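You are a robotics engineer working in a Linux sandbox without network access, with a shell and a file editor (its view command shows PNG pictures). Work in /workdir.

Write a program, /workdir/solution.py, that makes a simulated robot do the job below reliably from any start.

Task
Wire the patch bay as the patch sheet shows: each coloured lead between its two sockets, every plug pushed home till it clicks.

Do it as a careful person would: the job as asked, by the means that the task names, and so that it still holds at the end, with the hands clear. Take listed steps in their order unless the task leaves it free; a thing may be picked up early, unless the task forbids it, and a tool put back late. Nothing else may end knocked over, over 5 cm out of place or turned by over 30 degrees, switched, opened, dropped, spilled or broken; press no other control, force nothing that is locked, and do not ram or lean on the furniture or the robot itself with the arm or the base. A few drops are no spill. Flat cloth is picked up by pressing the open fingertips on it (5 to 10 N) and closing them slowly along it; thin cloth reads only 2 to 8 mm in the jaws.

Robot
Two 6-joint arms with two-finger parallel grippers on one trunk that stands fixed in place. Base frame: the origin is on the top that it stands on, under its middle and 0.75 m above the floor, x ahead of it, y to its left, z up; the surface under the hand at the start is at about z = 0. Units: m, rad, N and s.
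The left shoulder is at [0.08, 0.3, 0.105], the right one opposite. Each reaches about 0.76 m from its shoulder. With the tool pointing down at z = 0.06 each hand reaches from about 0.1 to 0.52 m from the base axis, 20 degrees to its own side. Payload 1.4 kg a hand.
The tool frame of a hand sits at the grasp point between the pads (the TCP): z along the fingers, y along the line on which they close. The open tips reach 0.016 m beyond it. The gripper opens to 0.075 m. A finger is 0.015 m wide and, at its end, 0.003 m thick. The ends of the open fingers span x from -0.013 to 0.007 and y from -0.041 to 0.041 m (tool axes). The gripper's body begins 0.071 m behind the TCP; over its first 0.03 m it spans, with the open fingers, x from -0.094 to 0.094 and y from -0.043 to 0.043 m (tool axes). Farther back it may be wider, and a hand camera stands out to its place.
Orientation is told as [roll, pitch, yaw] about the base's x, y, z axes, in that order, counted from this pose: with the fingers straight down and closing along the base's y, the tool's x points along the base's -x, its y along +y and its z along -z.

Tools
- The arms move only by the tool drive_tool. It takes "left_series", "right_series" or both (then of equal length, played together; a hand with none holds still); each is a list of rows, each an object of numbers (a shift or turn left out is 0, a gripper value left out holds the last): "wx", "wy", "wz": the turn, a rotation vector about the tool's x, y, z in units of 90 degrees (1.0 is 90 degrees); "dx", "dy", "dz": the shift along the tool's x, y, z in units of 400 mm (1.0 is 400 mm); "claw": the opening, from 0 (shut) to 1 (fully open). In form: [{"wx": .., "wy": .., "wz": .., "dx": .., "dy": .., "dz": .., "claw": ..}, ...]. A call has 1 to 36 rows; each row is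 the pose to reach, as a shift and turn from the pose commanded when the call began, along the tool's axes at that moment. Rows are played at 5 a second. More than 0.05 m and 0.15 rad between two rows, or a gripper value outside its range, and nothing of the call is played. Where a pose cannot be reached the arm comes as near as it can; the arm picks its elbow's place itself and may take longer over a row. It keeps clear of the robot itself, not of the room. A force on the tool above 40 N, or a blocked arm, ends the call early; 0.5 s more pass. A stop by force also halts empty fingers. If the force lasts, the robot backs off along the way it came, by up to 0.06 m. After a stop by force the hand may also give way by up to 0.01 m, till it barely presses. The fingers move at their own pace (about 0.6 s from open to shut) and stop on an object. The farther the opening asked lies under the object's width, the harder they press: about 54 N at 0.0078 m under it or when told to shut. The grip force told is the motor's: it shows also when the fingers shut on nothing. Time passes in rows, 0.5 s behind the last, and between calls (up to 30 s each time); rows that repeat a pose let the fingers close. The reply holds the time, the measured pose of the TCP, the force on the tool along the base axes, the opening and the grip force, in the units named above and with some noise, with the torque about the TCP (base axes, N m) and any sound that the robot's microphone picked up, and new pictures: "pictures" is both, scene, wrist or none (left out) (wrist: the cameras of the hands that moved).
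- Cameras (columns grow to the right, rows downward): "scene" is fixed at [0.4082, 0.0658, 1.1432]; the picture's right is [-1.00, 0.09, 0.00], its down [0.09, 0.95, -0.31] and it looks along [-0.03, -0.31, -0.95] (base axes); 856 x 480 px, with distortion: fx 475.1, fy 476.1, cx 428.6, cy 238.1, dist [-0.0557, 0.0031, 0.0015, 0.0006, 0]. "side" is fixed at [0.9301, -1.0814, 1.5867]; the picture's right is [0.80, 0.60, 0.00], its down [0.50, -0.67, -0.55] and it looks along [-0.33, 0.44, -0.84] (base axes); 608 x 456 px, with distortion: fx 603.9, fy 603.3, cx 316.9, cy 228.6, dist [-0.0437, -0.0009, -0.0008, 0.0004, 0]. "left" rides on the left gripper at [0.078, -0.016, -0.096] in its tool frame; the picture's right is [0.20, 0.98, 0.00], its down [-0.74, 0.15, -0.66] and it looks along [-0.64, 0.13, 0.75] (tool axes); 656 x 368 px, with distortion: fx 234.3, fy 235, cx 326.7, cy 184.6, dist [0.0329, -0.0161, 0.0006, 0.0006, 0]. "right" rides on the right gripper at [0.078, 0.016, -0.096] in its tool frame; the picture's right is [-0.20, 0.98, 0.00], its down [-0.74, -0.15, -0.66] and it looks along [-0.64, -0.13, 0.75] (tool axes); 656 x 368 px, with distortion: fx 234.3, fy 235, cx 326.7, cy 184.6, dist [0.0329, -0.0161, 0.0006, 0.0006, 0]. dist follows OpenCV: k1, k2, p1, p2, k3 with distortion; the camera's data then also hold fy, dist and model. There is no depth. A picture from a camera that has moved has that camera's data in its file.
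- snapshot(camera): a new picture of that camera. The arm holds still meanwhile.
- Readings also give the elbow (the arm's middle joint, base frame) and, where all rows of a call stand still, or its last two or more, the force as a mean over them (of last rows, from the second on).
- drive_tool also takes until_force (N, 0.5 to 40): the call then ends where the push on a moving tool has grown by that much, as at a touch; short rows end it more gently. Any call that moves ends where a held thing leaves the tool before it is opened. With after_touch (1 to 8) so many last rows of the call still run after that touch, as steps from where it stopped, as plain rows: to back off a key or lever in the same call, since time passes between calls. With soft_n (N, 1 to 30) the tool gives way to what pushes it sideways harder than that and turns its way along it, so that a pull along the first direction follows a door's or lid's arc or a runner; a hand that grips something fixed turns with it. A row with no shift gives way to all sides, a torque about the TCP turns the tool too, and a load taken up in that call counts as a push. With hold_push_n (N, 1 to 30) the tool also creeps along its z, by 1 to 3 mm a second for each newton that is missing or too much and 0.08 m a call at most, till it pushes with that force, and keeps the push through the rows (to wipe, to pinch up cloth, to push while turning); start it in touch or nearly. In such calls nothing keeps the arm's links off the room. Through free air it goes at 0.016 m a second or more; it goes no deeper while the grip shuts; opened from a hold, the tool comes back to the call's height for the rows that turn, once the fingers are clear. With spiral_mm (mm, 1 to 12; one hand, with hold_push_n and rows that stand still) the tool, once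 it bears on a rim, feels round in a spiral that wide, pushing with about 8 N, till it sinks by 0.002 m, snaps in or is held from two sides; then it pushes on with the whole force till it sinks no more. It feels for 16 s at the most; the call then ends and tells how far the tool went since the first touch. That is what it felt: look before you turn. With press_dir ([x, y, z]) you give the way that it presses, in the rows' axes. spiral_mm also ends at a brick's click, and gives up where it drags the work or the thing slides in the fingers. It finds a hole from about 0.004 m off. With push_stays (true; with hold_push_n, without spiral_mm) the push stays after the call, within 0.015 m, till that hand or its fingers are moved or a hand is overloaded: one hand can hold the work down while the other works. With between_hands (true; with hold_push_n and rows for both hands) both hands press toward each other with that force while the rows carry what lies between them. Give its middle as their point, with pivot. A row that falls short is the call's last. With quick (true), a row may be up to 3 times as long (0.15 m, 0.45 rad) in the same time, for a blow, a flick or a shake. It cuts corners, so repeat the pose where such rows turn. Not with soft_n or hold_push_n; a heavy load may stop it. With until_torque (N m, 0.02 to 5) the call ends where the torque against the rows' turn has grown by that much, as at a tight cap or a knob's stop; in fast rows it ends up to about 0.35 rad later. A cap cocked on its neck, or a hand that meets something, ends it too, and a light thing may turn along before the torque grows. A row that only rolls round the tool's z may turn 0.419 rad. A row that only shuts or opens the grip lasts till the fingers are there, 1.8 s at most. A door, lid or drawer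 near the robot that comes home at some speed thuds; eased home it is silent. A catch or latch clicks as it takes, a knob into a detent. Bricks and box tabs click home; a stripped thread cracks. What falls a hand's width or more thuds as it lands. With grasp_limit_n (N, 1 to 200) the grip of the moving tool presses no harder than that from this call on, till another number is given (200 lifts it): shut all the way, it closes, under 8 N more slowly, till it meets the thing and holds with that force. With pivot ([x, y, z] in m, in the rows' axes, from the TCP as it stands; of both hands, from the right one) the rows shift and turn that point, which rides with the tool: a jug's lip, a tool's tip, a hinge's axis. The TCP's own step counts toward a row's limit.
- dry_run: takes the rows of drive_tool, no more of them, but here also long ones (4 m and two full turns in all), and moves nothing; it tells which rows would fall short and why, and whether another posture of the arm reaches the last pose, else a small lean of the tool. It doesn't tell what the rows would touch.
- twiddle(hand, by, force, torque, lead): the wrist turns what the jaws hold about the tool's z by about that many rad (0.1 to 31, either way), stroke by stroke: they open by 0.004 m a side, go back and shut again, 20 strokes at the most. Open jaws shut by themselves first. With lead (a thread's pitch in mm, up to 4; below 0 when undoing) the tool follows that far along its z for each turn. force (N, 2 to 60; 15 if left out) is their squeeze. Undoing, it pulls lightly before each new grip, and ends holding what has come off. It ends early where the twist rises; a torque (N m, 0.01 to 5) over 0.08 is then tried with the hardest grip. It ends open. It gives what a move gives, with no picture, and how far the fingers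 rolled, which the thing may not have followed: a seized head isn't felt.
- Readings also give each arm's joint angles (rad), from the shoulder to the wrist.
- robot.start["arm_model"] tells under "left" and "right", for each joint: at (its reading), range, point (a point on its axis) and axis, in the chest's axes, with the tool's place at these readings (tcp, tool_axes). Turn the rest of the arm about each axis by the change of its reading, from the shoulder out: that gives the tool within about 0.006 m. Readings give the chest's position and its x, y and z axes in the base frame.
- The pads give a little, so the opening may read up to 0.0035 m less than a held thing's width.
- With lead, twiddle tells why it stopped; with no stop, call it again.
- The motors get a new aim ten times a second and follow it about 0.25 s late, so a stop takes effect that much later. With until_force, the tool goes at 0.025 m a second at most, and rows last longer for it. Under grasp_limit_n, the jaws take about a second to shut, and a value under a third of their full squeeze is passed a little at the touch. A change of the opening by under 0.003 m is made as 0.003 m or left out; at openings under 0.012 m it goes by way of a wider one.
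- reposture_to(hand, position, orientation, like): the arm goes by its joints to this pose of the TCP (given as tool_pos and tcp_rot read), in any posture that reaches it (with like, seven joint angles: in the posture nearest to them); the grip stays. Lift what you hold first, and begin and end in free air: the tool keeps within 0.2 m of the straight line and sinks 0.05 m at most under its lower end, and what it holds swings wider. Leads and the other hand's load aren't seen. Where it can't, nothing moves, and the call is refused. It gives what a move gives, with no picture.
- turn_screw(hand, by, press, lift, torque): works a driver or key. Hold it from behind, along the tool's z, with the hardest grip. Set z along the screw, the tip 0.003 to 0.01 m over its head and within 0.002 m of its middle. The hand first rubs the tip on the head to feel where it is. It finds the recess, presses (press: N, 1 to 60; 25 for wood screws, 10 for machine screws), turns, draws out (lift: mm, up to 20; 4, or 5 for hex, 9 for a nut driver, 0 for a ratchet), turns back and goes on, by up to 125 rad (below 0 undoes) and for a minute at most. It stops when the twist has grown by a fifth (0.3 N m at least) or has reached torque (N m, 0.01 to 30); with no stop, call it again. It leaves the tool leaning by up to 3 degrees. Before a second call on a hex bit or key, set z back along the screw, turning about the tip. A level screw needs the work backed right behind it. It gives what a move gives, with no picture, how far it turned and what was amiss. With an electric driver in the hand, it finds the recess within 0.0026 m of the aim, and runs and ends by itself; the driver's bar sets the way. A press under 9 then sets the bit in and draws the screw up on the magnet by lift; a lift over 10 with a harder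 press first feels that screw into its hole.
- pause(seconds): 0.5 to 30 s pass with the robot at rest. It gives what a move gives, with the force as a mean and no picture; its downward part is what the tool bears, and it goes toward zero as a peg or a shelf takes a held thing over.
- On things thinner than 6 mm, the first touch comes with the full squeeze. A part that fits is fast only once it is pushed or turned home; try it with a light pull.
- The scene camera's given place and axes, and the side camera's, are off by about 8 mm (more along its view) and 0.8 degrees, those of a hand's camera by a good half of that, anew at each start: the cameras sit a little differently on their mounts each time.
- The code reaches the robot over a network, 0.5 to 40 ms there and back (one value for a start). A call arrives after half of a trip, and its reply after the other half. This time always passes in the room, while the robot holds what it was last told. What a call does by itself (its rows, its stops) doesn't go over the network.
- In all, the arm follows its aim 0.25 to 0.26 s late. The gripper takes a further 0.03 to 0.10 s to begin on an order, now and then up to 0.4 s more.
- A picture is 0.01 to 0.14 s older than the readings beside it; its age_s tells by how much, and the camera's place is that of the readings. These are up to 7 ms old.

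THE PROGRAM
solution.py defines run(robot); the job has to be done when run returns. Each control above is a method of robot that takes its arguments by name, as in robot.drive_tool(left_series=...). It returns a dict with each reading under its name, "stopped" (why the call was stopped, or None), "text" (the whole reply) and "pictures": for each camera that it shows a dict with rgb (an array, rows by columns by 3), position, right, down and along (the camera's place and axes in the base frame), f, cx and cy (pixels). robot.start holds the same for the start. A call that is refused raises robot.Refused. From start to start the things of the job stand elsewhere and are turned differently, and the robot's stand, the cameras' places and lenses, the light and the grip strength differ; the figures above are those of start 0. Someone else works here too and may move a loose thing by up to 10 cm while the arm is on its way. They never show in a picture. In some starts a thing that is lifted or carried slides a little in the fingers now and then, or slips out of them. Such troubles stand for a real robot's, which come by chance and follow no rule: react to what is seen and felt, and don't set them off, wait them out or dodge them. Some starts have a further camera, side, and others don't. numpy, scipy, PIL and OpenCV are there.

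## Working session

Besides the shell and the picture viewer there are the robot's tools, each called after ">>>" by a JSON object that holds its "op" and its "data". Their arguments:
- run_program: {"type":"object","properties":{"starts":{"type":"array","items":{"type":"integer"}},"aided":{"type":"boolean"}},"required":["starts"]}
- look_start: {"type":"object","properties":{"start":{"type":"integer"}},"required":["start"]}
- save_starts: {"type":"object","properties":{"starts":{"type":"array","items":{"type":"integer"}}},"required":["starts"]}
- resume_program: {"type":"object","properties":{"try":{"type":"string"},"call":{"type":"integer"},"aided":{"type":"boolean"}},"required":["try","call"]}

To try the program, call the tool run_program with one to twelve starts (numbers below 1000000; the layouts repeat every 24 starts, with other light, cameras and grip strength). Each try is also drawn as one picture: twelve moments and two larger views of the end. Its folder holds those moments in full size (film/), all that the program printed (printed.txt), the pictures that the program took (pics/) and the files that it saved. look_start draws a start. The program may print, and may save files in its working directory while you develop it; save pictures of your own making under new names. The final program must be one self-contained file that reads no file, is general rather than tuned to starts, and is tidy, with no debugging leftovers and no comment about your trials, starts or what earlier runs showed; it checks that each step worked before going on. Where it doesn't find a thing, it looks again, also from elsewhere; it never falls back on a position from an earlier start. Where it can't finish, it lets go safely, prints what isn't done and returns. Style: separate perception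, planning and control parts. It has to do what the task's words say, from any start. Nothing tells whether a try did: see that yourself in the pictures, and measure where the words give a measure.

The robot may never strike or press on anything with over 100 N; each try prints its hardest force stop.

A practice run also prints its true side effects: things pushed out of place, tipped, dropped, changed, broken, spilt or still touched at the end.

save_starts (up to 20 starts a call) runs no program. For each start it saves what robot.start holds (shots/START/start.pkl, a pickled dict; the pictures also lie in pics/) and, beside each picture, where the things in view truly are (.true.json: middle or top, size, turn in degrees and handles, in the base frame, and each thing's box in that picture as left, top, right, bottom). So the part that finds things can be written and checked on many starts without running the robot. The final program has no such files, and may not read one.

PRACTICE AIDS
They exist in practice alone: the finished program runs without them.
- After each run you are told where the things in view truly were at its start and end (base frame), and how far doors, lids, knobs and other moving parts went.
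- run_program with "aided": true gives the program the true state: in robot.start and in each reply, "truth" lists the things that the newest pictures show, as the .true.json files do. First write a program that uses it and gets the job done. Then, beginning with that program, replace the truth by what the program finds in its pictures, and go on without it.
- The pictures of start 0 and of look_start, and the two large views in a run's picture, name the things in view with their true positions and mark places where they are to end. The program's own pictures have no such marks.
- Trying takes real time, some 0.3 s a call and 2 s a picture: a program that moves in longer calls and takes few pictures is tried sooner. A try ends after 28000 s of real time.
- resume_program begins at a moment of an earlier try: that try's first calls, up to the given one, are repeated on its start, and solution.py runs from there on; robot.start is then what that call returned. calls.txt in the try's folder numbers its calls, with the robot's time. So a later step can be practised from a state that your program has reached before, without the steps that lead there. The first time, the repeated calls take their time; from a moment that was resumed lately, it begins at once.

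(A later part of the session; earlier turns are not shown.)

```bash
cd /workdir; cat src/35_sheet.py src/50_arm.py src/55_room.py src/60_table.py
```

```text
# =============================================================================
# Perception: the patch sheet
# =============================================================================

# The card's face has x up the card and y to the reader's right; its stand has x toward the reader.
CARD_LEAN, CARD_LENGTH, CARD_HALF_WIDTH, STAND_DEPTH = np.radians(30), 0.245, 0.17, 0.153
CARD_FACE = Pose(np.zeros(3), turn([0, -np.pi / 2 - CARD_LEAN, 0]))
CARD_DOTS = np.array([[0.174 - 0.045 * row, (column - 2.5) * 0.051, 0.0] for row in range(2) for column in range(6)])


def card_look(points):
    """Rough brightness of the card at points of its face, whatever wiring it shows."""
    up, aside = points[..., 0] * 1000, abs(points[..., 1]) * 1000
    panel = np.interp(up, [93, 96, 112, 115, 189, 191, 208, 212], [1, -0.4, -0.4, 0.35, 0.35, 0.8, 0.7, 1])
    return np.where(up < 0, -0.4, np.where(aside < 158, panel, 1.0)).astype(np.float32)


def find_card(view, guess, reach, turns_deg, cell):
    """The pose of the card's stand, searched for within reach (x, y) of a guess, and how well it matches."""
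    middle = np.array([0.112, 0.0, 0.0])
    look = card_look(plane_grid(0.124, 0.166, cell) + middle)
    look = local_contrast(look, np.ones_like(look), 0.7, 0.02 / cell)
    grid = plane_grid(0.124 + 2 * cell, 0.166 + reach[1], cell) + middle
    best = (-1.0, guess)
    for angle, ahead in grid_of(np.radians(turns_deg), np.arange(-reach[0], reach[0] + 1e-6, 2 * cell)):
        face = guess @ Pose(np.zeros(3), turn([0, 0, angle])) @ Pose([ahead, 0, 0]) @ CARD_FACE
        pixels = view.project(face.to_world(grid))
        valid = np.floor(sample_image(view.open, pixels) + 1e-3)
        seen = local_contrast(sample_image(view.grey, pixels), valid, 0.7, 0.02 / cell)
        score, cells = peak_of(cv2.matchTemplate(seen, look, cv2.TM_CCORR) / np.sum(look * look))
        if score > best[0]:
            best = (score, face @ Pose(np.append(cells * cell, 0)) @ CARD_FACE.inverse())
    return best[1], best[0]


def dot_colours(view, stand):
    """For each dot of the diagram, how well it fits each colour or is blank; nothing where it is hidden."""
    face = stand @ CARD_FACE
    angles = np.radians(np.arange(0, 360, 30))
    circle = np.column_stack([np.cos(angles), np.sin(angles), 0 * angles])
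    shifts = plane_grid(0.006, 0.008, 0.002).reshape(-1, 1, 1, 3)
    inner, outer = (face.to_world(shifts + CARD_DOTS[:, None] + radius * circle) for radius in (0.005, 0.0135))
    logs = np.median(view.sample(view.logs, inner), axis=2) - np.median(view.sample(view.logs, outer), axis=2)
    best = np.argmax(norm(view.sample(view.logs, inner) - np.median(view.sample(view.logs, outer), axis=2, keepdims=True))
                     .min(axis=2).clip(0, 0.6).sum(axis=1))
    logs, shown = logs[best], view.sample(view.open, inner[best]).min(axis=1) > 0.9
    light, plain = logs.mean(axis=1), colour_match(logs, "grey")
    fits = [colour_match(logs, colour) if HUES[colour] else plain * ramp(light, 0.05, 0.25) for colour in HUES]
    return np.column_stack(fits + [plain * ramp(light, -0.15, -0.4)]) * shown[:, None]


def wiring_of(fits):
    """The two sockets of each colour, if every dot is clear and the dots pair up."""
    ranked = np.sort(fits, axis=1)
    pairs = {colour: np.flatnonzero(fits.argmax(axis=1) == i).tolist() for i, colour in enumerate(HUES)}
    pairs = {colour: tuple(pair) for colour, pair in pairs.items() if pair}
    clear = (ranked[:, -1] > 2 * ranked[:, -2] + 0.25).all() and all(len(pair) == 2 for pair in pairs.values())
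    return pairs if clear and pairs else None


def survey_card(view, around):
    """The pose of the card's stand somewhere round a place, and the colours of its dots, or None."""
    stand, score = find_card(view, Pose(around * [1, 1, 0]), (0.25, 0.45), range(-40, 41, 8), 0.008)
    for reach, swing, cell in ((0.024, 3.0, 0.004), (0.008, 1.0, 0.002)):
        level = Pose(stand.p * [1, 1, 0], stand.R)
        stand, score = find_card(view, level, (reach, reach), swing * np.arange(-3, 4), cell)
    return (Pose(stand.p * [1, 1, 0], stand.R), dot_colours(view, stand)) if score > 0.42 else None


# =============================================================================
# Arm model: kinematics, and what the joint readings are off by
# =============================================================================

JOINTS = [0, 1, 3, 4, 5, 6]


class Arm:
    """Kinematics of one arm, with joint offsets, sag and the hand camera's mounting error."""

    LINK_MASSES = (1.0, 1.0, 0.5, 0.9)
    SAG_PER_NM = np.radians([0.0, 0.14, 0.11, 0.4, 0.5, 0.0])
    SLACK = np.radians([0.0, -0.85, 0.15, 0.0, 0.0, 0.0])
    GIVE_PER_NM = 1 / np.array([80.0, 80.0, 80.0, 9.3, 9.5, 10.0])

    def __init__(self, start, side):
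        model = start["arm_model"][side]
        chest = Pose(start["chest position"], np.transpose(start["chest axes"]))
        self.rest = np.array(model["at"])[JOINTS]
        self.low, self.high = np.array(model["range"])[JOINTS].T
        self.points = chest.to_world(np.array(model["point"])[JOINTS])
        self.axes = unit(np.array(model["axis"])[JOINTS]) @ chest.R.T
        u, _, vt = np.linalg.svd(np.transpose(model["tool_axes"]))
        self.tool = chest @ Pose(model["tcp"], u @ vt)
        self.ahead, _ = self.inverse(Pose(self.points[0] * [1, 1, 0] + [0.27, 0.0, 0.12], FINGERS_DOWN))
        self.adjust(np.zeros(15))

    def adjust(self, errors):
        """Take the joints' offsets, the camera's mounting error, and the error of the tool's place right ahead."""
        self.offsets, self.mount = self.SLACK + errors[:6], errors[6:12]
        bent = self.ahead + self.offsets + self.sag(self.ahead)
        self.shift = errors[12:15] + self.forward(self.ahead).p - self.forward(bent).p

    def chain(self, q):
        """Tool pose, joint points and joint axes at the angles q (which may be stacked)."""
        link = Pose(np.zeros(q.shape[:-1] + (3,)), np.broadcast_to(np.eye(3), q.shape[:-1] + (3, 3)))
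        turns = turn(self.axes * (q - self.rest)[..., None])
        points, axes = [], []
        for i, point in enumerate(self.points):
            points.append(link.p + link.R @ point)
            axes.append(link.R @ self.axes[i])
            link = link @ Pose(point - turns[..., i, :, :] @ point, turns[..., i, :, :])
        return link @ self.tool, np.stack(points, -2), np.stack(axes, -2)

    def forward(self, q):
        return self.chain(q)[0]

    def inverse(self, goal, margin=0.0):
        """Joint angles nearest to the goal pose(s) within the joints' ranges, and by how much they miss."""
        away = goal.p - self.points[0]
        q = np.zeros(goal.p.shape[:-1] + (6,)) + [0.0, 0.5, 1.3, 1.1, np.pi / 2, 0.0]
        q[..., 0] = np.arctan2(away[..., 1], away[..., 0]) * self.axes[0, 2]
        low, high = self.low + margin, self.high - margin
        for _ in range(25):
            tool, points, axes = self.chain(q)
            miss = np.concatenate([goal.p - tool.p, 0.1 * rotvec_of(goal.R @ np.swapaxes(tool.R, -1, -2))], -1)
            effect = np.concatenate([np.cross(axes, tool.p[..., None, :] - points), 0.1 * axes], -1)
            pull = (effect @ miss[..., None])[..., 0]
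            effect = effect * ~(((q <= low) & (pull < 0)) | ((q >= high) & (pull > 0)))[..., None]
            step = np.linalg.solve(effect @ np.swapaxes(effect, -1, -2) + 1e-4 * np.eye(6), effect @ miss[..., None])[..., 0]
            q = np.clip(q + step / np.maximum(1, 2.5 * np.abs(step).max(axis=-1, keepdims=True)), low, high)
            if np.abs(step).max() < 1e-4:
                break
        return q, norm(miss)

    def sag(self, q):
        """How far the weight of the links bends each joint."""
        tool, points, axes = self.chain(q)
        joint = np.moveaxis(points, -2, 0)
        centres = ((joint[1] + joint[2]) / 2, (joint[2] + joint[3]) / 2, joint[4], joint[5] + 0.03 * tool.R[..., 2])
        torque = 0.0
        for centre, mass, carriers in zip(centres, self.LINK_MASSES, (2, 3, 4, 6)):
            moment = np.cross(centre[..., None, :] - points, -9.8 * mass * UP)
            torque = torque + np.sum(axes * moment, axis=-1) * (np.arange(6) < carriers)
        return torque * self.SAG_PER_NM

    def correction(self, q):
        """The motion that takes the hand from where it is read to where it truly is."""
        return self.forward(q + self.offsets + self.sag(q)).shifted(self.shift) @ self.forward(q).inverse()

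    def true_camera(self, q, told):
        return self.correction(q) @ told @ Pose(self.mount[:3], turn(self.mount[3:]))

    def reading_for(self, goal):
        """The pose(s) to command for the true goal, or for the nearest that the joints allow."""
        q, _ = self.inverse(goal.shifted(-self.shift))
        q = q - self.offsets - self.sag(q)
        cramped = ((q < self.low + 0.02) | (q > self.high - 0.02)).any(axis=-1)
        if cramped.any():
            q = np.where(cramped[..., None], self.inverse(self.forward(q), 0.02)[0], q)
        return self.forward(q)

    def braced(self, goal, point, force):
        """What to aim at so that the soft joints hold the goal while a point of the tool exerts the force."""
        q, _ = self.inverse(goal)
        tool, points, axes = self.chain(q)
        torque = np.sum(axes * np.cross(tool.to_world(point) - points, force), axis=-1)
        return self.forward(q + torque * self.GIVE_PER_NM)

    def reaches(self, goal, margin=0.04):
        """Whether the true goal(s) can be had with that much room to the joints' limits."""
        q, miss = self.inverse(goal.shifted(-self.shift), -0.1)
        q = q - self.offsets - self.sag(q)
        return (miss < 5e-4) & ((q > self.low + margin) & (q < self.high - margin)).all(axis=-1)


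class Calibration:
    """Fits the arm's errors and the bay's pose to all sightings of the sockets so far."""

    SPREAD = np.concatenate([np.radians([0.6, 0.4, 0.4, 2.4, 2.0, 2.2]), [0.003, 0.003, 0.007], [0.008] * 3,
                             [0.002] * 3, [0.03, 0.03, 0.05]])

    def __init__(self, arm, bay):
        self.arm, self.first_guess, self.bay = arm, bay, bay
        self.values = np.zeros(len(self.SPREAD))
        self.sightings = []

    def add(self, view, numbers, pixels):
        self.lens = view
        self.sightings.append((view.angles, view.told, numbers, pixels))

    def fit(self):
        """Gives the typical error, in pixels, of each sighting."""
        angles, told, numbers, pixels = zip(*self.sightings)
        angles, told = np.array(angles), Pose.stack(told)
        which = np.repeat(np.arange(len(numbers)), [len(part) for part in numbers])
        sockets, pixels = SOCKETS[np.concatenate(numbers)], np.concatenate(pixels)

        def errors(values):
            x = values * self.SPREAD
            self.arm.adjust(x[:15])
            self.bay = self.first_guess.nudged(np.array([x[15], x[16], 0, 0, 0, x[17]]))
            seen = self.arm.true_camera(angles, told).inverse()[which].to_world(self.bay.to_world(sockets)[:, None])
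            return self.lens.project(seen[:, 0], Pose(np.zeros(3))) - pixels
        self.values = least_squares(lambda x: np.append(errors(x) / 1.2, x), self.values,
                                    loss="soft_l1", f_scale=2.0, max_nfev=12).x
        left = norm(errors(self.values))
        return np.array([np.median(left[which == i]) for i in range(len(numbers))])


# =============================================================================
# Planning: what the hand has to keep clear of
# =============================================================================

PAD = np.array([-0.004, 0.0, 0.012])
FINGERTIP = np.array([-0.003, 0.0, 0.016])
CAMERA = np.array([0.078, 0.016, -0.096])
ARCH_TOP = 0.22


def ahead(heading_deg):
    angle = np.radians(heading_deg)
    return np.stack([np.cos(angle), np.sin(angle), np.zeros_like(angle)], -1)


def heading_of(vector):
    return np.degrees(np.arctan2(vector[..., 1], vector[..., 0]))


def stance_of(pose):
    """Heading and tilt of the tool, in degrees."""
    heading = heading_of(np.cross(pose.R[:, 1], UP))
    return heading, np.degrees(np.arctan2(pose.R[:, 2] @ ahead(heading), -pose.R[2, 2]))


def tool_at(point, place, heading, tilt):
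    """The tool pose(s) with that heading and tilt that bring a point of the tool to the place."""
    return Pose.placing(point, place, attitude(heading, tilt))


def hand_spheres(width):
    """Centres and radii of spheres along the edges of the fingers, the palm and the camera, in the tool's frame."""
    spheres = [(x, side * (width / 2 + 0.003 + 0.022 * part), 0.016 - 0.087 * part, 0.0)
               for part in np.linspace(0, 1, 6) for side in (-1, 1)
               for x in np.linspace(0.007, -0.013 - 0.082 * part, 2 + round(2 * part))]
    spheres += [(x, y, z, 0.0) for x in (-0.095, -0.05, 0.0) for y in (-0.043, 0.0, 0.043) for z in (-0.071, -0.101)]
    spheres += [(0.085, 0.016, -0.105, 0.028), (0.04, 0.008, -0.115, 0.025), (0.0, 0.0, -0.13, 0.04), (0.0, 0.0, -0.19, 0.04)]
    spheres = np.array(spheres)
    return spheres[:, :3], spheres[:, 3]


class Room:
    """The bay, the sheet's stand and the robot's own trunk and shoulder."""

    def __init__(self, bay, stand, shoulder):
        self.bay, self.stand, self.shoulder = bay, stand, shoulder
        self.holes = bay.to_world(SOCKETS)

    def gaps(self, points, headroom=0.0):
        """How far points are from the nearest of these things; headroom makes the bay that much taller."""
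        own = self.bay.to_own(points)
        beyond = np.concatenate([abs(own[..., :2]) - BAY_HALF, own[..., 2:] - headroom], -1)
        bay = norm(np.maximum(beyond, 0)) + np.minimum(beyond.max(axis=-1), 0)
        own = self.stand.to_own(points)
        beyond = np.stack([own[..., 0] * np.cos(CARD_LEAN) + own[..., 2] * np.sin(CARD_LEAN), -own[..., 0] - STAND_DEPTH,
                           abs(own[..., 1]) - CARD_HALF_WIDTH, own[..., 2] - CARD_LENGTH * np.cos(CARD_LEAN)], -1)
        stand = norm(np.maximum(beyond, 0)) + np.minimum(beyond.max(axis=-1), 0)
        shoulder = np.maximum(norm(points[..., :2] - self.shoulder[:2]) - 0.06, points[..., 2] - 0.135)
        return np.minimum.reduce([bay, stand, shoulder, norm(points[..., :2]) - 0.088])

    def clearance(self, poses, width=0.03, headroom=0.0):
        """How far the hand is from the nearest of these things at the pose(s)."""
        centres, radii = hand_spheres(width)
        return (self.gaps(poses.to_world(centres), headroom) - radii).min(axis=-1)

    def blank_out(self, view):
        """Mark the bay and the sheet in a view as no place for a lead that lies on the table."""
        box = grid_of([-1, 1], [-1, 1], [-1, 0]) * np.append(BAY_HALF - 0.002, BAY_HEIGHT)
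        card = (self.stand @ CARD_FACE).to_world(grid_of([0.005, CARD_LENGTH], [-CARD_HALF_WIDTH, CARD_HALF_WIDTH], [0]))
        for corners in (self.bay.to_world(box), card):
            shares = np.linspace(0, 1, 12)[:, None, None, None]
            edges = (shares * corners[:, None] + (1 - shares) * corners).reshape(-1, 3)
            own = view.pose.to_own(edges)
            edges = edges[norm(own[:, :2]) < 1.85 * own[:, 2]]
            if len(edges) > 2:
                cv2.fillConvexPoly(view.open, cv2.convexHull(view.project(edges).astype(np.int32)), 0.0)


# =============================================================================
# Planning: moves over the table
# =============================================================================

GRIP_PLACE = -0.015
STEEP = -34.0


def on_table(place, heading, tilt):
    """Tool pose(s) with the pads over the place and the fingertips just on the table."""
    pose = tool_at(PAD, place, heading, tilt)
    lowest = pose.to_world([[-0.011, 0, 0.016], [0.005, 0, 0.016]])[..., 2].min(axis=-1)
    return pose.shifted(-lowest[..., None] * UP)


def wrapped(degrees):
    return (degrees + 180) % 360 - 180


class TablePlanner:
    """Finds reachable, clear poses to look at a lead, take a plug, drag it, and stand it up.

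    A plug can be set into a socket only if it was taken steeply, from beyond its cable end. The wrist
    allows that near the shoulder alone, so a lead that lies farther out is first dragged to a stage there.
    """

    def __init__(self, arm, room):
        self.arm, self.room = arm, room
        spots = grid_of(room.bay.p[0] + np.arange(-0.13, 0.061, 0.019), room.bay.p[1] + np.arange(-0.38, 0.381, 0.019),
                        [0.0], np.arange(-70, 71, 10.0))
        spots = spots[room.gaps(spots[:, :3]) > 0.035]
        spots = spots[self.feasible(on_table(spots[:, :3], spots[:, 3], STEEP), 0.012, 0.075)]
        self.stages = spots[room.gaps(spots[:, :3] - 0.055 * ahead(spots[:, 3])) > 0.012]

    def feasible(self, poses, gap, margin=0.05):
        good = self.room.clearance(poses) > gap
        if good.any():
            good[good] = self.arm.reaches(poses[good], margin)
        return good

    def first_feasible(self, paths, gap, margin=0.05):
        """The number of the first of the paths whose poses are all feasible, or None."""
        for start in range(0, len(paths.p), 60):
            good = self.feasible(paths[start:start + 60], gap, margin).all(axis=-1)
            if good.any():
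                return start + int(good.argmax())
        return None

    def viewpoint(self, target, distance, heading):
        """A pose from which the hand's camera sees the target clear of the fingers."""
        tries = grid_of(np.arange(-120, 121, 15.0), [-10.0, 0.0, 10.0, 20.0, 30.0], [0.012, 0.06], [0.0, 0.05, 0.1])
        tries = tries[np.argsort(abs(tries[:, 0] - heading) / 30 + abs(tries[:, 1]) / 12 + 20 * tries[:, 2] + 25 * tries[:, 3])]
        seen = np.column_stack([tries[:, 2], np.zeros(len(tries)), distance + tries[:, 3]])
        R = attitude(tries[:, 0], tries[:, 1])
        poses = Pose(target - (R @ seen[..., None])[..., 0], R)
        best = self.first_feasible(poses[:, None], 0.02)
        return None if best is None else poses[best]

    def steepest(self, place, heading, least):
        """The pose with the pads at the place that is tilted back as far as the wrist allows."""
        poses = tool_at(PAD, place, heading, np.arange(least, 45.0))
        return poses[int(self.arm.reaches(poses, 0.05).argmax())]

    def grasp(self, plugs, handicaps, about=None):
        """The plug to take, and the heading and tilt to take it with; None if none can be had.

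        Where the hand is over the plug already, about is its heading, and it has to stay near that.
        """
        tries = grid_of(np.arange(len(plugs)), [0, -9, 9, 180], np.append([STEEP, STEEP + 1.5], np.arange(STEEP + 3, 35, 4)))
        which, skew, tilts = tries[:, 0].astype(int), tries[:, 1], tries[:, 2]
        headings = wrapped(np.array([heading_of(-plug.axis) for plug in plugs])[which] + skew)
        costs = np.array(handicaps)[which] + abs(skew) + tilts + 20 * (tilts > STEEP + 3)
        order = np.argsort(costs, kind="stable")
        if about is not None:
            order = order[abs(wrapped(headings[order] - about)) < 50]
        poses = on_table(np.array([plug.at(GRIP_PLACE) for plug in plugs])[which[order]], headings[order], tilts[order])
        best = self.first_feasible(poses[:, None], *((0.005, 0.05) if about is None else (0.002, 0.04)))
        return None if best is None else (plugs[which[order[best]]], headings[order[best]], tilts[order[best]])

    def drag(self, pose, plug, side, others, least):
        """Poses that drag the plug in the jaws to a stage, or that at least turn it toward one."""
        place = plug.at(GRIP_PLACE) * [1, 1, 0]
        heading, tilt = stance_of(pose)
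        spots, swing = self.stages[:, :3], wrapped(self.stages[:, 3] - heading_of(-plug.axis))
        partner = spots + side * PLUG_SPACING * ahead(self.stages[:, 3] + 90)
        costs = norm(spots - place) + 0.0012 * abs(swing)
        costs += 0.2 * (costs < least) + 3 * np.maximum(0.025 - self.room.gaps(partner), 0)
        for other in others:
            costs += 2 * np.maximum(0.04 - norm(spots - other * [1, 1, 0]), 0)
        order = np.argsort(costs)[:400]
        parts = np.linspace(0, 1, 7)[1:]
        for share in (1.0, 0.6, 0.3, 0.0):
            places = place + parts[:, None] * (spots[order] - place)[:, None]
            paths = on_table(places, heading + share * swing[order, None] * parts, tilt)
            paths = paths[(self.room.gaps(places) > 0.008).all(axis=1)]
            best = self.first_feasible(paths, 0.002, 0.0)
            if best is not None:
                return list(paths[best])
        return None

    def raising(self, pose, held, side):
        """Poses that stand the held plug upright close over the table, so that the lead keeps its shape."""
        heading, tilt = stance_of(pose)
        start = pose.to_world(held.tip)
        tries = grid_of(np.arange(-0.02, 0.2, 0.02), np.arange(-0.2, 0.21, 0.02), np.arange(-60, 61, 10.0))
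        ends = start * [1, 1, 0] + np.column_stack([tries[:, :2], np.full(len(tries), 0.022)])
        partner = ends * [1, 1, 0] + side * 0.055 * ahead(tries[:, 2] + 90)
        costs = norm(tries[:, :2] - [0.04, 0]) + 0.001 * abs(tries[:, 2] - heading)
        costs += 3 * np.maximum(0.04 - self.room.gaps(partner), 0) + 3 * np.maximum(ends[:, 0] - self.room.bay.p[0] - 0.08, 0)
        order = np.argsort(costs)
        parts = np.array([0.3, 0.5, 0.75, 1.0])
        paths = tool_at(held.tip, start + 0.008 * UP + parts[:, None] * (ends[order] - start)[:, None],
                        heading + parts * (tries[order, 2:] - heading), tilt + parts * (upright_tilt(held) - tilt))
        best = self.first_feasible(paths, 0.008, 0.03)
        return None if best is None else list(paths[best])


def upright_tilt(held):
    """The tool's tilt at which the plug in its jaws points straight down."""
    return np.degrees(np.arctan2(held.axis[0], held.axis[2]))
```

```bash
cd /workdir; cat src/70_hand.py src/75_scout.py src/80_picker.py
```

```text
# =============================================================================
# Control: one hand
# =============================================================================

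class Trouble(Exception):
    """A step did not work out."""


class Slipped(Trouble):
    """The plug is no longer in the fingers."""


def interpolate(start, goals, step, angle_step):
    """Poses that lead from the start through the goals in steps no longer than given."""
    poses = []
    for goal in goals:
        distance, angle = start.gap_to(goal)
        count = max(1, int(np.ceil(max(distance / step, angle / angle_step))))
        swing = rotvec_of(start.R.T @ goal.R)
        poses += [Pose(start.p + part * (goal.p - start.p), start.R @ turn(part * swing))
                  for part in np.arange(1, count + 1) / count]
        start = goal
    return poses


def calmed(path, rows=4):
    """The path averaged over one swing of a hanging plug, so that it leaves the plug still."""
    path = path[:1] * (rows - 2) + path + path[-1:] * (rows - 1)
    parts = [Pose.stack(path[i:i + rows]) for i in range(len(path) - rows + 1)]
    return [Pose(part.p.mean(axis=0), Rotation.from_matrix(part.R).mean().as_matrix()) for part in parts]


class Hand:
    """Drives one arm. Goals are true poses of the tool; the arm model turns them into commands."""

    MOST_ROWS = 36

    def __init__(self, robot, side):
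        self.robot, self.side = robot, side
        self.arm = Arm(robot.start, side)
        self.reply = robot.start
        self.command = self.reading
        self.heard = ""

    def read(self, name):
        return self.reply[f"{self.side}_{name}"]

    @property
    def angles(self):
        return np.array(self.read("joint angles"))[JOINTS]

    @property
    def reading(self):
        return Pose(self.read("tool_pos"), Rotation.from_euler("xyz", self.read("tcp_rot")).as_matrix() @ FINGERS_DOWN)

    @property
    def pose(self):
        """Where the tool truly is."""
        return self.arm.correction(self.angles) @ self.reading

    @property
    def aim(self):
        """Where the tool would truly come to rest in free air."""
        return self.arm.correction(self.angles) @ self.command

    @property
    def width(self):
        return self.read("width")

    def move(self, *goals, step=0.04, angle_step=0.13, rest=0, claw=None, calm=False, **options):
        """Go through the goals, then rest for some rows. Tells whether no stop came between."""
        path = interpolate(self.aim, goals, step, angle_step) if goals else []
        path = calmed([self.aim] + path) if calm else path
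        readings = list(self.arm.reading_for(Pose.stack(path))) if path else []
        readings = interpolate(self.command, readings, 0.048, 0.145) if path else [self.command]
        readings += readings[-1:] * rest
        pictures = options.pop("pictures", "none")
        while readings:
            part, readings = readings[:self.MOST_ROWS], readings[self.MOST_ROWS:]
            if not self.play(part, claw, pictures="none" if readings else pictures, **options):
                return False
        return True

    def play(self, readings, claw, **options):
        rows = []
        for reading in readings:
            own = self.command.inverse() @ reading
            values = np.concatenate([own.p / 0.4, rotvec_of(own.R) / (np.pi / 2)])
            rows.append(dict(zip(("dx", "dy", "dz", "wx", "wy", "wz"), values.tolist())))
            if claw is not None:
                rows[-1]["claw"] = float(claw)
        self.reply = self.robot.drive_tool(**{f"{self.side}_series": rows}, **options)
        self.heard += str(self.reply.get("heard") or "")
        short = re.search(r"row (\d+): .*?short by ([\d.]+) m and ([\d.]+) rad", self.reply["text"])
        whole = not self.reply["stopped"] and not short
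        if whole:
            self.command = readings[-1]
        elif not self.reply["stopped"]:
            before, row = ([self.command] + readings)[int(short[1]) - 1:int(short[1]) + 1]
            line = Pose.stack([before] + interpolate(before, [row], 0.0005, 0.002))
            distance, angle = line.gap_to(row)
            self.command = line[np.argmin(abs(distance - float(short[2])) + 0.1 * abs(angle - float(short[3])))]
        else:
            line = Pose.stack(interpolate(self.command, readings, 0.0003, 0.01))
            distance, angle = line.gap_to(self.reading)
            self.command = line[np.argmin(distance + 0.05 * angle)]
        return whole

    def look(self, *goals, **options):
        """Go through the goals and take a picture at rest."""
        self.move(*goals, **{"rest": 1, **options}, pictures="wrist")
        if self.side not in self.reply["pictures"]:
            self.move(pictures="wrist")
        return self.view()

    def view(self):
        """The hand camera's picture of the last move, with the camera's true pose."""
        view = View(self.reply["pictures"][self.side])
        view.told, view.angles = view.pose, self.angles
        view.pose = self.arm.true_camera(view.angles, view.told)
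        view.tool = view.reckoned = self.pose
        return view


# =============================================================================
# Control: getting about and looking round
# =============================================================================

TRAVEL_HEIGHT = 0.26


def overhead(hand, room, pose):
    """The place, heading and tilt of a pose high over the given one. The heading does not wrap within the wrist's range."""
    heading, _ = stance_of(pose)
    place = pose.to_world(PAD) * [1, 1, 0] + TRAVEL_HEIGHT * UP
    bearing = heading_of(place - room.shoulder)
    tries = grid_of(np.arange(0.0, 0.2, 0.02), np.arange(-40.0, 61.0, 5.0))
    tries = tries[np.argsort(500 * tries[:, 0] + abs(tries[:, 1] - 20 * np.cos(np.radians(heading - bearing))))]
    places = place + tries[:, :1] * ahead(bearing)
    poses = tool_at(PAD, places, heading, tries[:, 1])
    best = int((hand.arm.reaches(poses, 0.05) & (room.clearance(poses) > 0.02)).argmax())
    return np.append(places[best], [bearing + wrapped(heading - bearing), tries[best, 1]])


def travel(hand, room, goal, **options):
    """Go to the goal with an empty hand: straight if that is clear, else high above everything."""
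    start = hand.aim
    line = Pose.stack([start] + interpolate(start, [goal], 0.02, 0.1))
    gaps = room.clearance(line, 0.04, ARCH_TOP - BAY_HEIGHT)
    way = []
    if gaps.min() < np.clip(min(gaps[0], gaps[-1]) - 0.002, 0.0, 0.015) or start.gap_to(goal)[1] > 1.2:
        stations = np.linspace(overhead(hand, room, start), overhead(hand, room, goal), 5)
        stations[1:-1, 0] = np.maximum(stations[1:-1, 0], room.bay.p[0] - 0.02)
        way = list(tool_at(PAD, stations[:, :3], stations[:, 3], stations[:, 4]))
    return hand.move(*way, goal, **options)


class Scout:
    """Finds the bay, the sheet and the leads, and calibrates the arm on the way."""

    # Places of the tool (from the bay's middle, on the table), headings, tilts and rolls.
    BAY_LOOKS = ((0.02, 0.0, 0.14, 0, 5, 0), (0.02, -0.07, 0.11, 40, 5, 0), (-0.01, -0.05, 0.09, 0, 20, 15),
                 (-0.01, 0.05, 0.09, 0, 20, -15), (0.02, 0.07, 0.11, -40, 5, 0), (0.03, 0.0, 0.11, 60, 10, 0),
                 (0.03, 0.0, 0.11, -60, 10, 0), (0.0, 0.0, 0.11, 0, 10, 0))

    def __init__(self, robot, hand):
        self.robot, self.hand = robot, hand
        self.scene_fix = Pose(np.zeros(3))

    def scene(self):
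        view = View(self.robot.snapshot(camera="scene")["pictures"]["scene"])
        view.pose = self.scene_fix @ view.pose
        return view

    def find_bay(self):
        """The bay's pose in the scene camera's picture, with the hand moved aside if it hides it."""
        hand, shoulder = self.hand, self.hand.arm.points[0]
        guess = Pose([0.3, shoulder[1], BAY_HEIGHT])
        for aside in (None, 0.3, -0.25):
            if aside is not None:
                hand.move(Pose([0.33, shoulder[1] + aside, 0.2], attitude(0, 15)))
            bay, score = find_plate(self.scene(), guess, 0.25, range(-30, 31, 3))
            if score > 0.45:
                return bay
        raise Trouble("the patch bay was not found")

    def calibrate(self, seen):
        """Look at the sockets from several sides. Gives the bay's true pose."""
        hand, calibration = self.hand, Calibration(self.hand.arm, seen)
        for x, y, z, heading, tilt, roll in self.BAY_LOOKS:
            if len(calibration.sightings) == 5:
                break
            view = hand.look(Pose(calibration.bay.p * [1, 1, 0] + [x, y, z], attitude(heading, tilt, roll)), claw=1)
            sighting = survey_sockets(view, calibration.bay)
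            if sighting:
                calibration.add(view, *sighting)
                calibration.fit()
        if len(calibration.sightings) < 3:
            raise Trouble("the sockets could not be made out")
        self.scene_fix = calibration.bay @ seen.inverse()
        return calibration.bay

    def read_sheet(self, bay):
        """The pose of the sheet's stand, and the two sockets of each colour."""
        hand, place = self.hand, bay.p * [1, 1, 0]
        hand.move(Pose(place + [0.01, 0.3, 0.16], attitude(45, 20)))
        fits, stand = np.zeros((len(SOCKETS), len(HUES) + 1)), None
        for look in (None, (0.07, -0.1, 0.25, -112, 25), (0.07, -0.2, 0.23, -125, 25), (0.09, -0.27, 0.25, -135, 20)):
            if look:
                hand.move(Pose(place + [0.05, 0.0, 0.25], attitude(-45, 20)))
            view = hand.look(Pose(place + look[:3], attitude(*look[3:]))) if look else self.scene()
            card = survey_card(view, place + [-0.1, -0.1, 0.0])
            if card:
                stand, fits = stand or card[0], fits + card[1]
                if wiring_of(fits):
                    return stand, wiring_of(fits)
        raise Trouble("the patch sheet could not be read")

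    def spot_leads(self, room, colours):
        """For each colour, the places where the scene camera seems to see its plugs on the table."""
        view = self.scene()
        room.blank_out(view)
        return {colour: [plug.at(GRIP_PLACE) for plug in lying_plugs(view, colour, room.bay.p[:2] + [0, 0.06], (0.19, 0.55))
                         if plug.score > 0.7] for colour in colours}

    def find_lead(self, room, planner, colour):
        """The plugs of a lead that lies on the table, from close by."""
        hints = self.spot_leads(room, [colour])[colour][:2]
        if len(hints) == 2 and norm(hints[0] - hints[1]) < 0.12:
            hints = [np.mean(hints, axis=0)]
        sweep = [room.bay.p * [1, 1, 0] + [x, y, 0] for x, y in
                 ((-0.08, 0.2), (-0.07, 0.4), (0.05, 0.42), (0.05, 0.22), (0.04, -0.22), (0.07, -0.36), (-0.06, -0.22), (-0.1, 0.0))]
        for target in hints + sweep:
            for _ in range(3):
                plugs = self.look_for_plugs(room, planner, colour, target)
                if not plugs:
                    break
                before, target = target, np.mean([plug.at(GRIP_PLACE) for plug in plugs], axis=0)
                if norm(target - before) < (0.06 if len(plugs) == 2 else 0.015):
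                    return plugs
            if plugs:
                return plugs
        raise Trouble(f"the {colour} lead was not found on the table")

    def look_for_plugs(self, room, planner, colour, target):
        pose = planner.viewpoint(target, 0.11, heading_of(target - room.shoulder) / 3)
        if pose is None:
            return []
        travel(self.hand, room, pose, claw=1)
        view = self.hand.look(rest=0)
        room.blank_out(view)
        plugs = lying_plugs(view, colour, target[:2], (0.14, 0.18))
        return [plug for plug in plugs[:2] if plug.score > max(0.7, 0.75 * plugs[0].score)] if plugs and plugs[0].score > 0.8 else []


# =============================================================================
# Control: taking a lead off the table
# =============================================================================

NARROW, AJAR, WIDE = 0.33, 0.38, 0.42
CARRY_HEIGHT = 0.335


def holds_barrel(hand):
    return 0.011 < hand.width < 0.0148


def side_of(plug, other):
    """1 if the other plug lies to the left, seen from this one's tip along its cable; else -1."""
    return 1 if (other.at(GRIP_PLACE) - plug.middle) @ np.cross(plug.axis, UP) > 0 else -1


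class Picker:
    """Takes one plug of a lead and lifts it upright, with the other one hanging beside it."""

    def __init__(self, hand, room, scout):
        self.hand, self.room, self.scout = hand, room, scout
        self.planner = TablePlanner(hand.arm, room)

    def take(self, colour, side, others):
        """Lift the plug that has its partner on the given side. Gives that plug in the tool's frame."""
        hand, plugs, misses = self.hand, None, 0
        for _ in range(10):
            if not plugs:
                plugs = self.scout.find_lead(self.room, self.planner, colour)
                wanted = int(len(plugs) == 2 and side_of(*plugs) != side)
            shunned = 1 - wanted if misses % 3 < 2 else wanted
            choice = self.planner.grasp(plugs, [150 * (i == shunned) for i in range(len(plugs))])
            if choice is None:
                raise Trouble(f"the {colour} lead lies out of reach")
            right_one, plugs = choice[0] is plugs[wanted], None
            held = self.pinch(colour, *choice)
            if held is None:
                misses += 1
                continue
            raising = right_one and 48 < upright_tilt(held) < 60.5 and self.planner.raising(hand.pose, held, side)
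            if raising:
                return self.lift(colour, held, raising)
            dragged = self.drag(held, side if right_one else -side, others, 0.02 if right_one else 0.09)
            if right_one and dragged:
                plugs, wanted = [dragged], 0
            else:
                misses += right_one
                self.rise()
        raise Trouble(f"the {colour} lead could not be picked up")

    def pinch(self, colour, plug, heading, tilt):
        """Close the fingers on a lying plug. Gives it in the tool's frame, or None."""
        hand, planner = self.hand, self.planner
        for _ in range(3):
            place = plug.at(GRIP_PLACE)
            if norm(hand.aim.to_world(PAD) - place) > 0.05:
                travel(hand, self.room, planner.steepest(place + 0.06 * UP, heading, tilt), claw=AJAR)
            view = hand.look(planner.steepest(place + 0.022 * UP, heading, tilt), step=0.02, claw=AJAR)
            seen = [other for other in lying_plugs(view, colour, place[:2], (0.025, 0.025))
                    if other.score > 0.6 and other.axis @ plug.axis > 0.7 and norm(other.at(GRIP_PLACE) - place) < 0.035]
            choice = seen and planner.grasp(seen[:1], [0], heading)
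            if not choice:
                self.rise()
                return None
            turned = abs(wrapped(choice[1] - heading))
            plug, heading, tilt = choice
            if norm(plug.at(GRIP_PLACE) - place) < 0.015 and turned < 15:
                break
        goal = on_table(plug.at(GRIP_PLACE), heading, tilt)
        settled = hand.aim.p - hand.pose.p
        hand.move(goal.shifted(0.012 * UP + settled * [1, 1, 0]), goal.shifted(-0.002 * UP + settled * [1, 1, 0]), step=0.008, rest=1)
        hand.move(claw=0, rest=2)
        if not holds_barrel(hand):
            hand.move(claw=AJAR, rest=1)
            self.rise()
            return None
        held = plug.moved(on_table(hand.pose.to_world(PAD), *stance_of(hand.pose)).inverse())
        return Plug(held.middle * [1, 0, 1], held.axis * [1, 0, 1])

    def rise(self):
        heading, tilt = stance_of(self.hand.aim)
        place = self.hand.aim.to_world(PAD) * [1, 1, 0]
        self.hand.move(*(self.planner.steepest(place + height * UP, heading, tilt) for height in (0.03, 0.07)), step=0.025)

    def drag(self, held, side, others, least):
        """Drag the held plug toward a stage and let go. Gives where it lies then, or None."""
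        hand = self.hand
        path = self.planner.drag(hand.pose, held.moved(hand.pose), side, others, least)
        if path:
            hand.move(*(pose.shifted(0.009 * UP) for pose in [hand.pose] + path), path[-1].shifted(0.002 * UP),
                      step=0.015, angle_step=0.08)
        plug = held.moved(hand.pose) if path and holds_barrel(hand) else None
        hand.move(claw=AJAR, rest=1)
        return plug and Plug(plug.middle * [1, 1, 0] + BARREL_RADIUS * UP, plug.axis * [1, 1, 0])

    def lift(self, colour, held, raising):
        hand = self.hand
        view = hand.look(hand.pose.shifted(0.008 * UP), *raising, step=0.02, angle_step=0.1)
        if holds_barrel(hand):
            held = held_plug([view], colour, held, 0.004)
            hoist(hand, held)
        if not holds_barrel(hand):
            raise Slipped(f"the {colour} plug slipped from the fingers")
        return held


def hoist(hand, held):
    """Lift the held plug straight up, till its partner hangs clear above the other leads."""
    heading, _ = stance_of(hand.aim)
    place = hand.aim.to_world(held.tip) * [1, 1, 0] + CARRY_HEIGHT * UP
    hand.move(tool_at(held.tip, place, heading, upright_tilt(held)), step=0.035, calm=True)
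```

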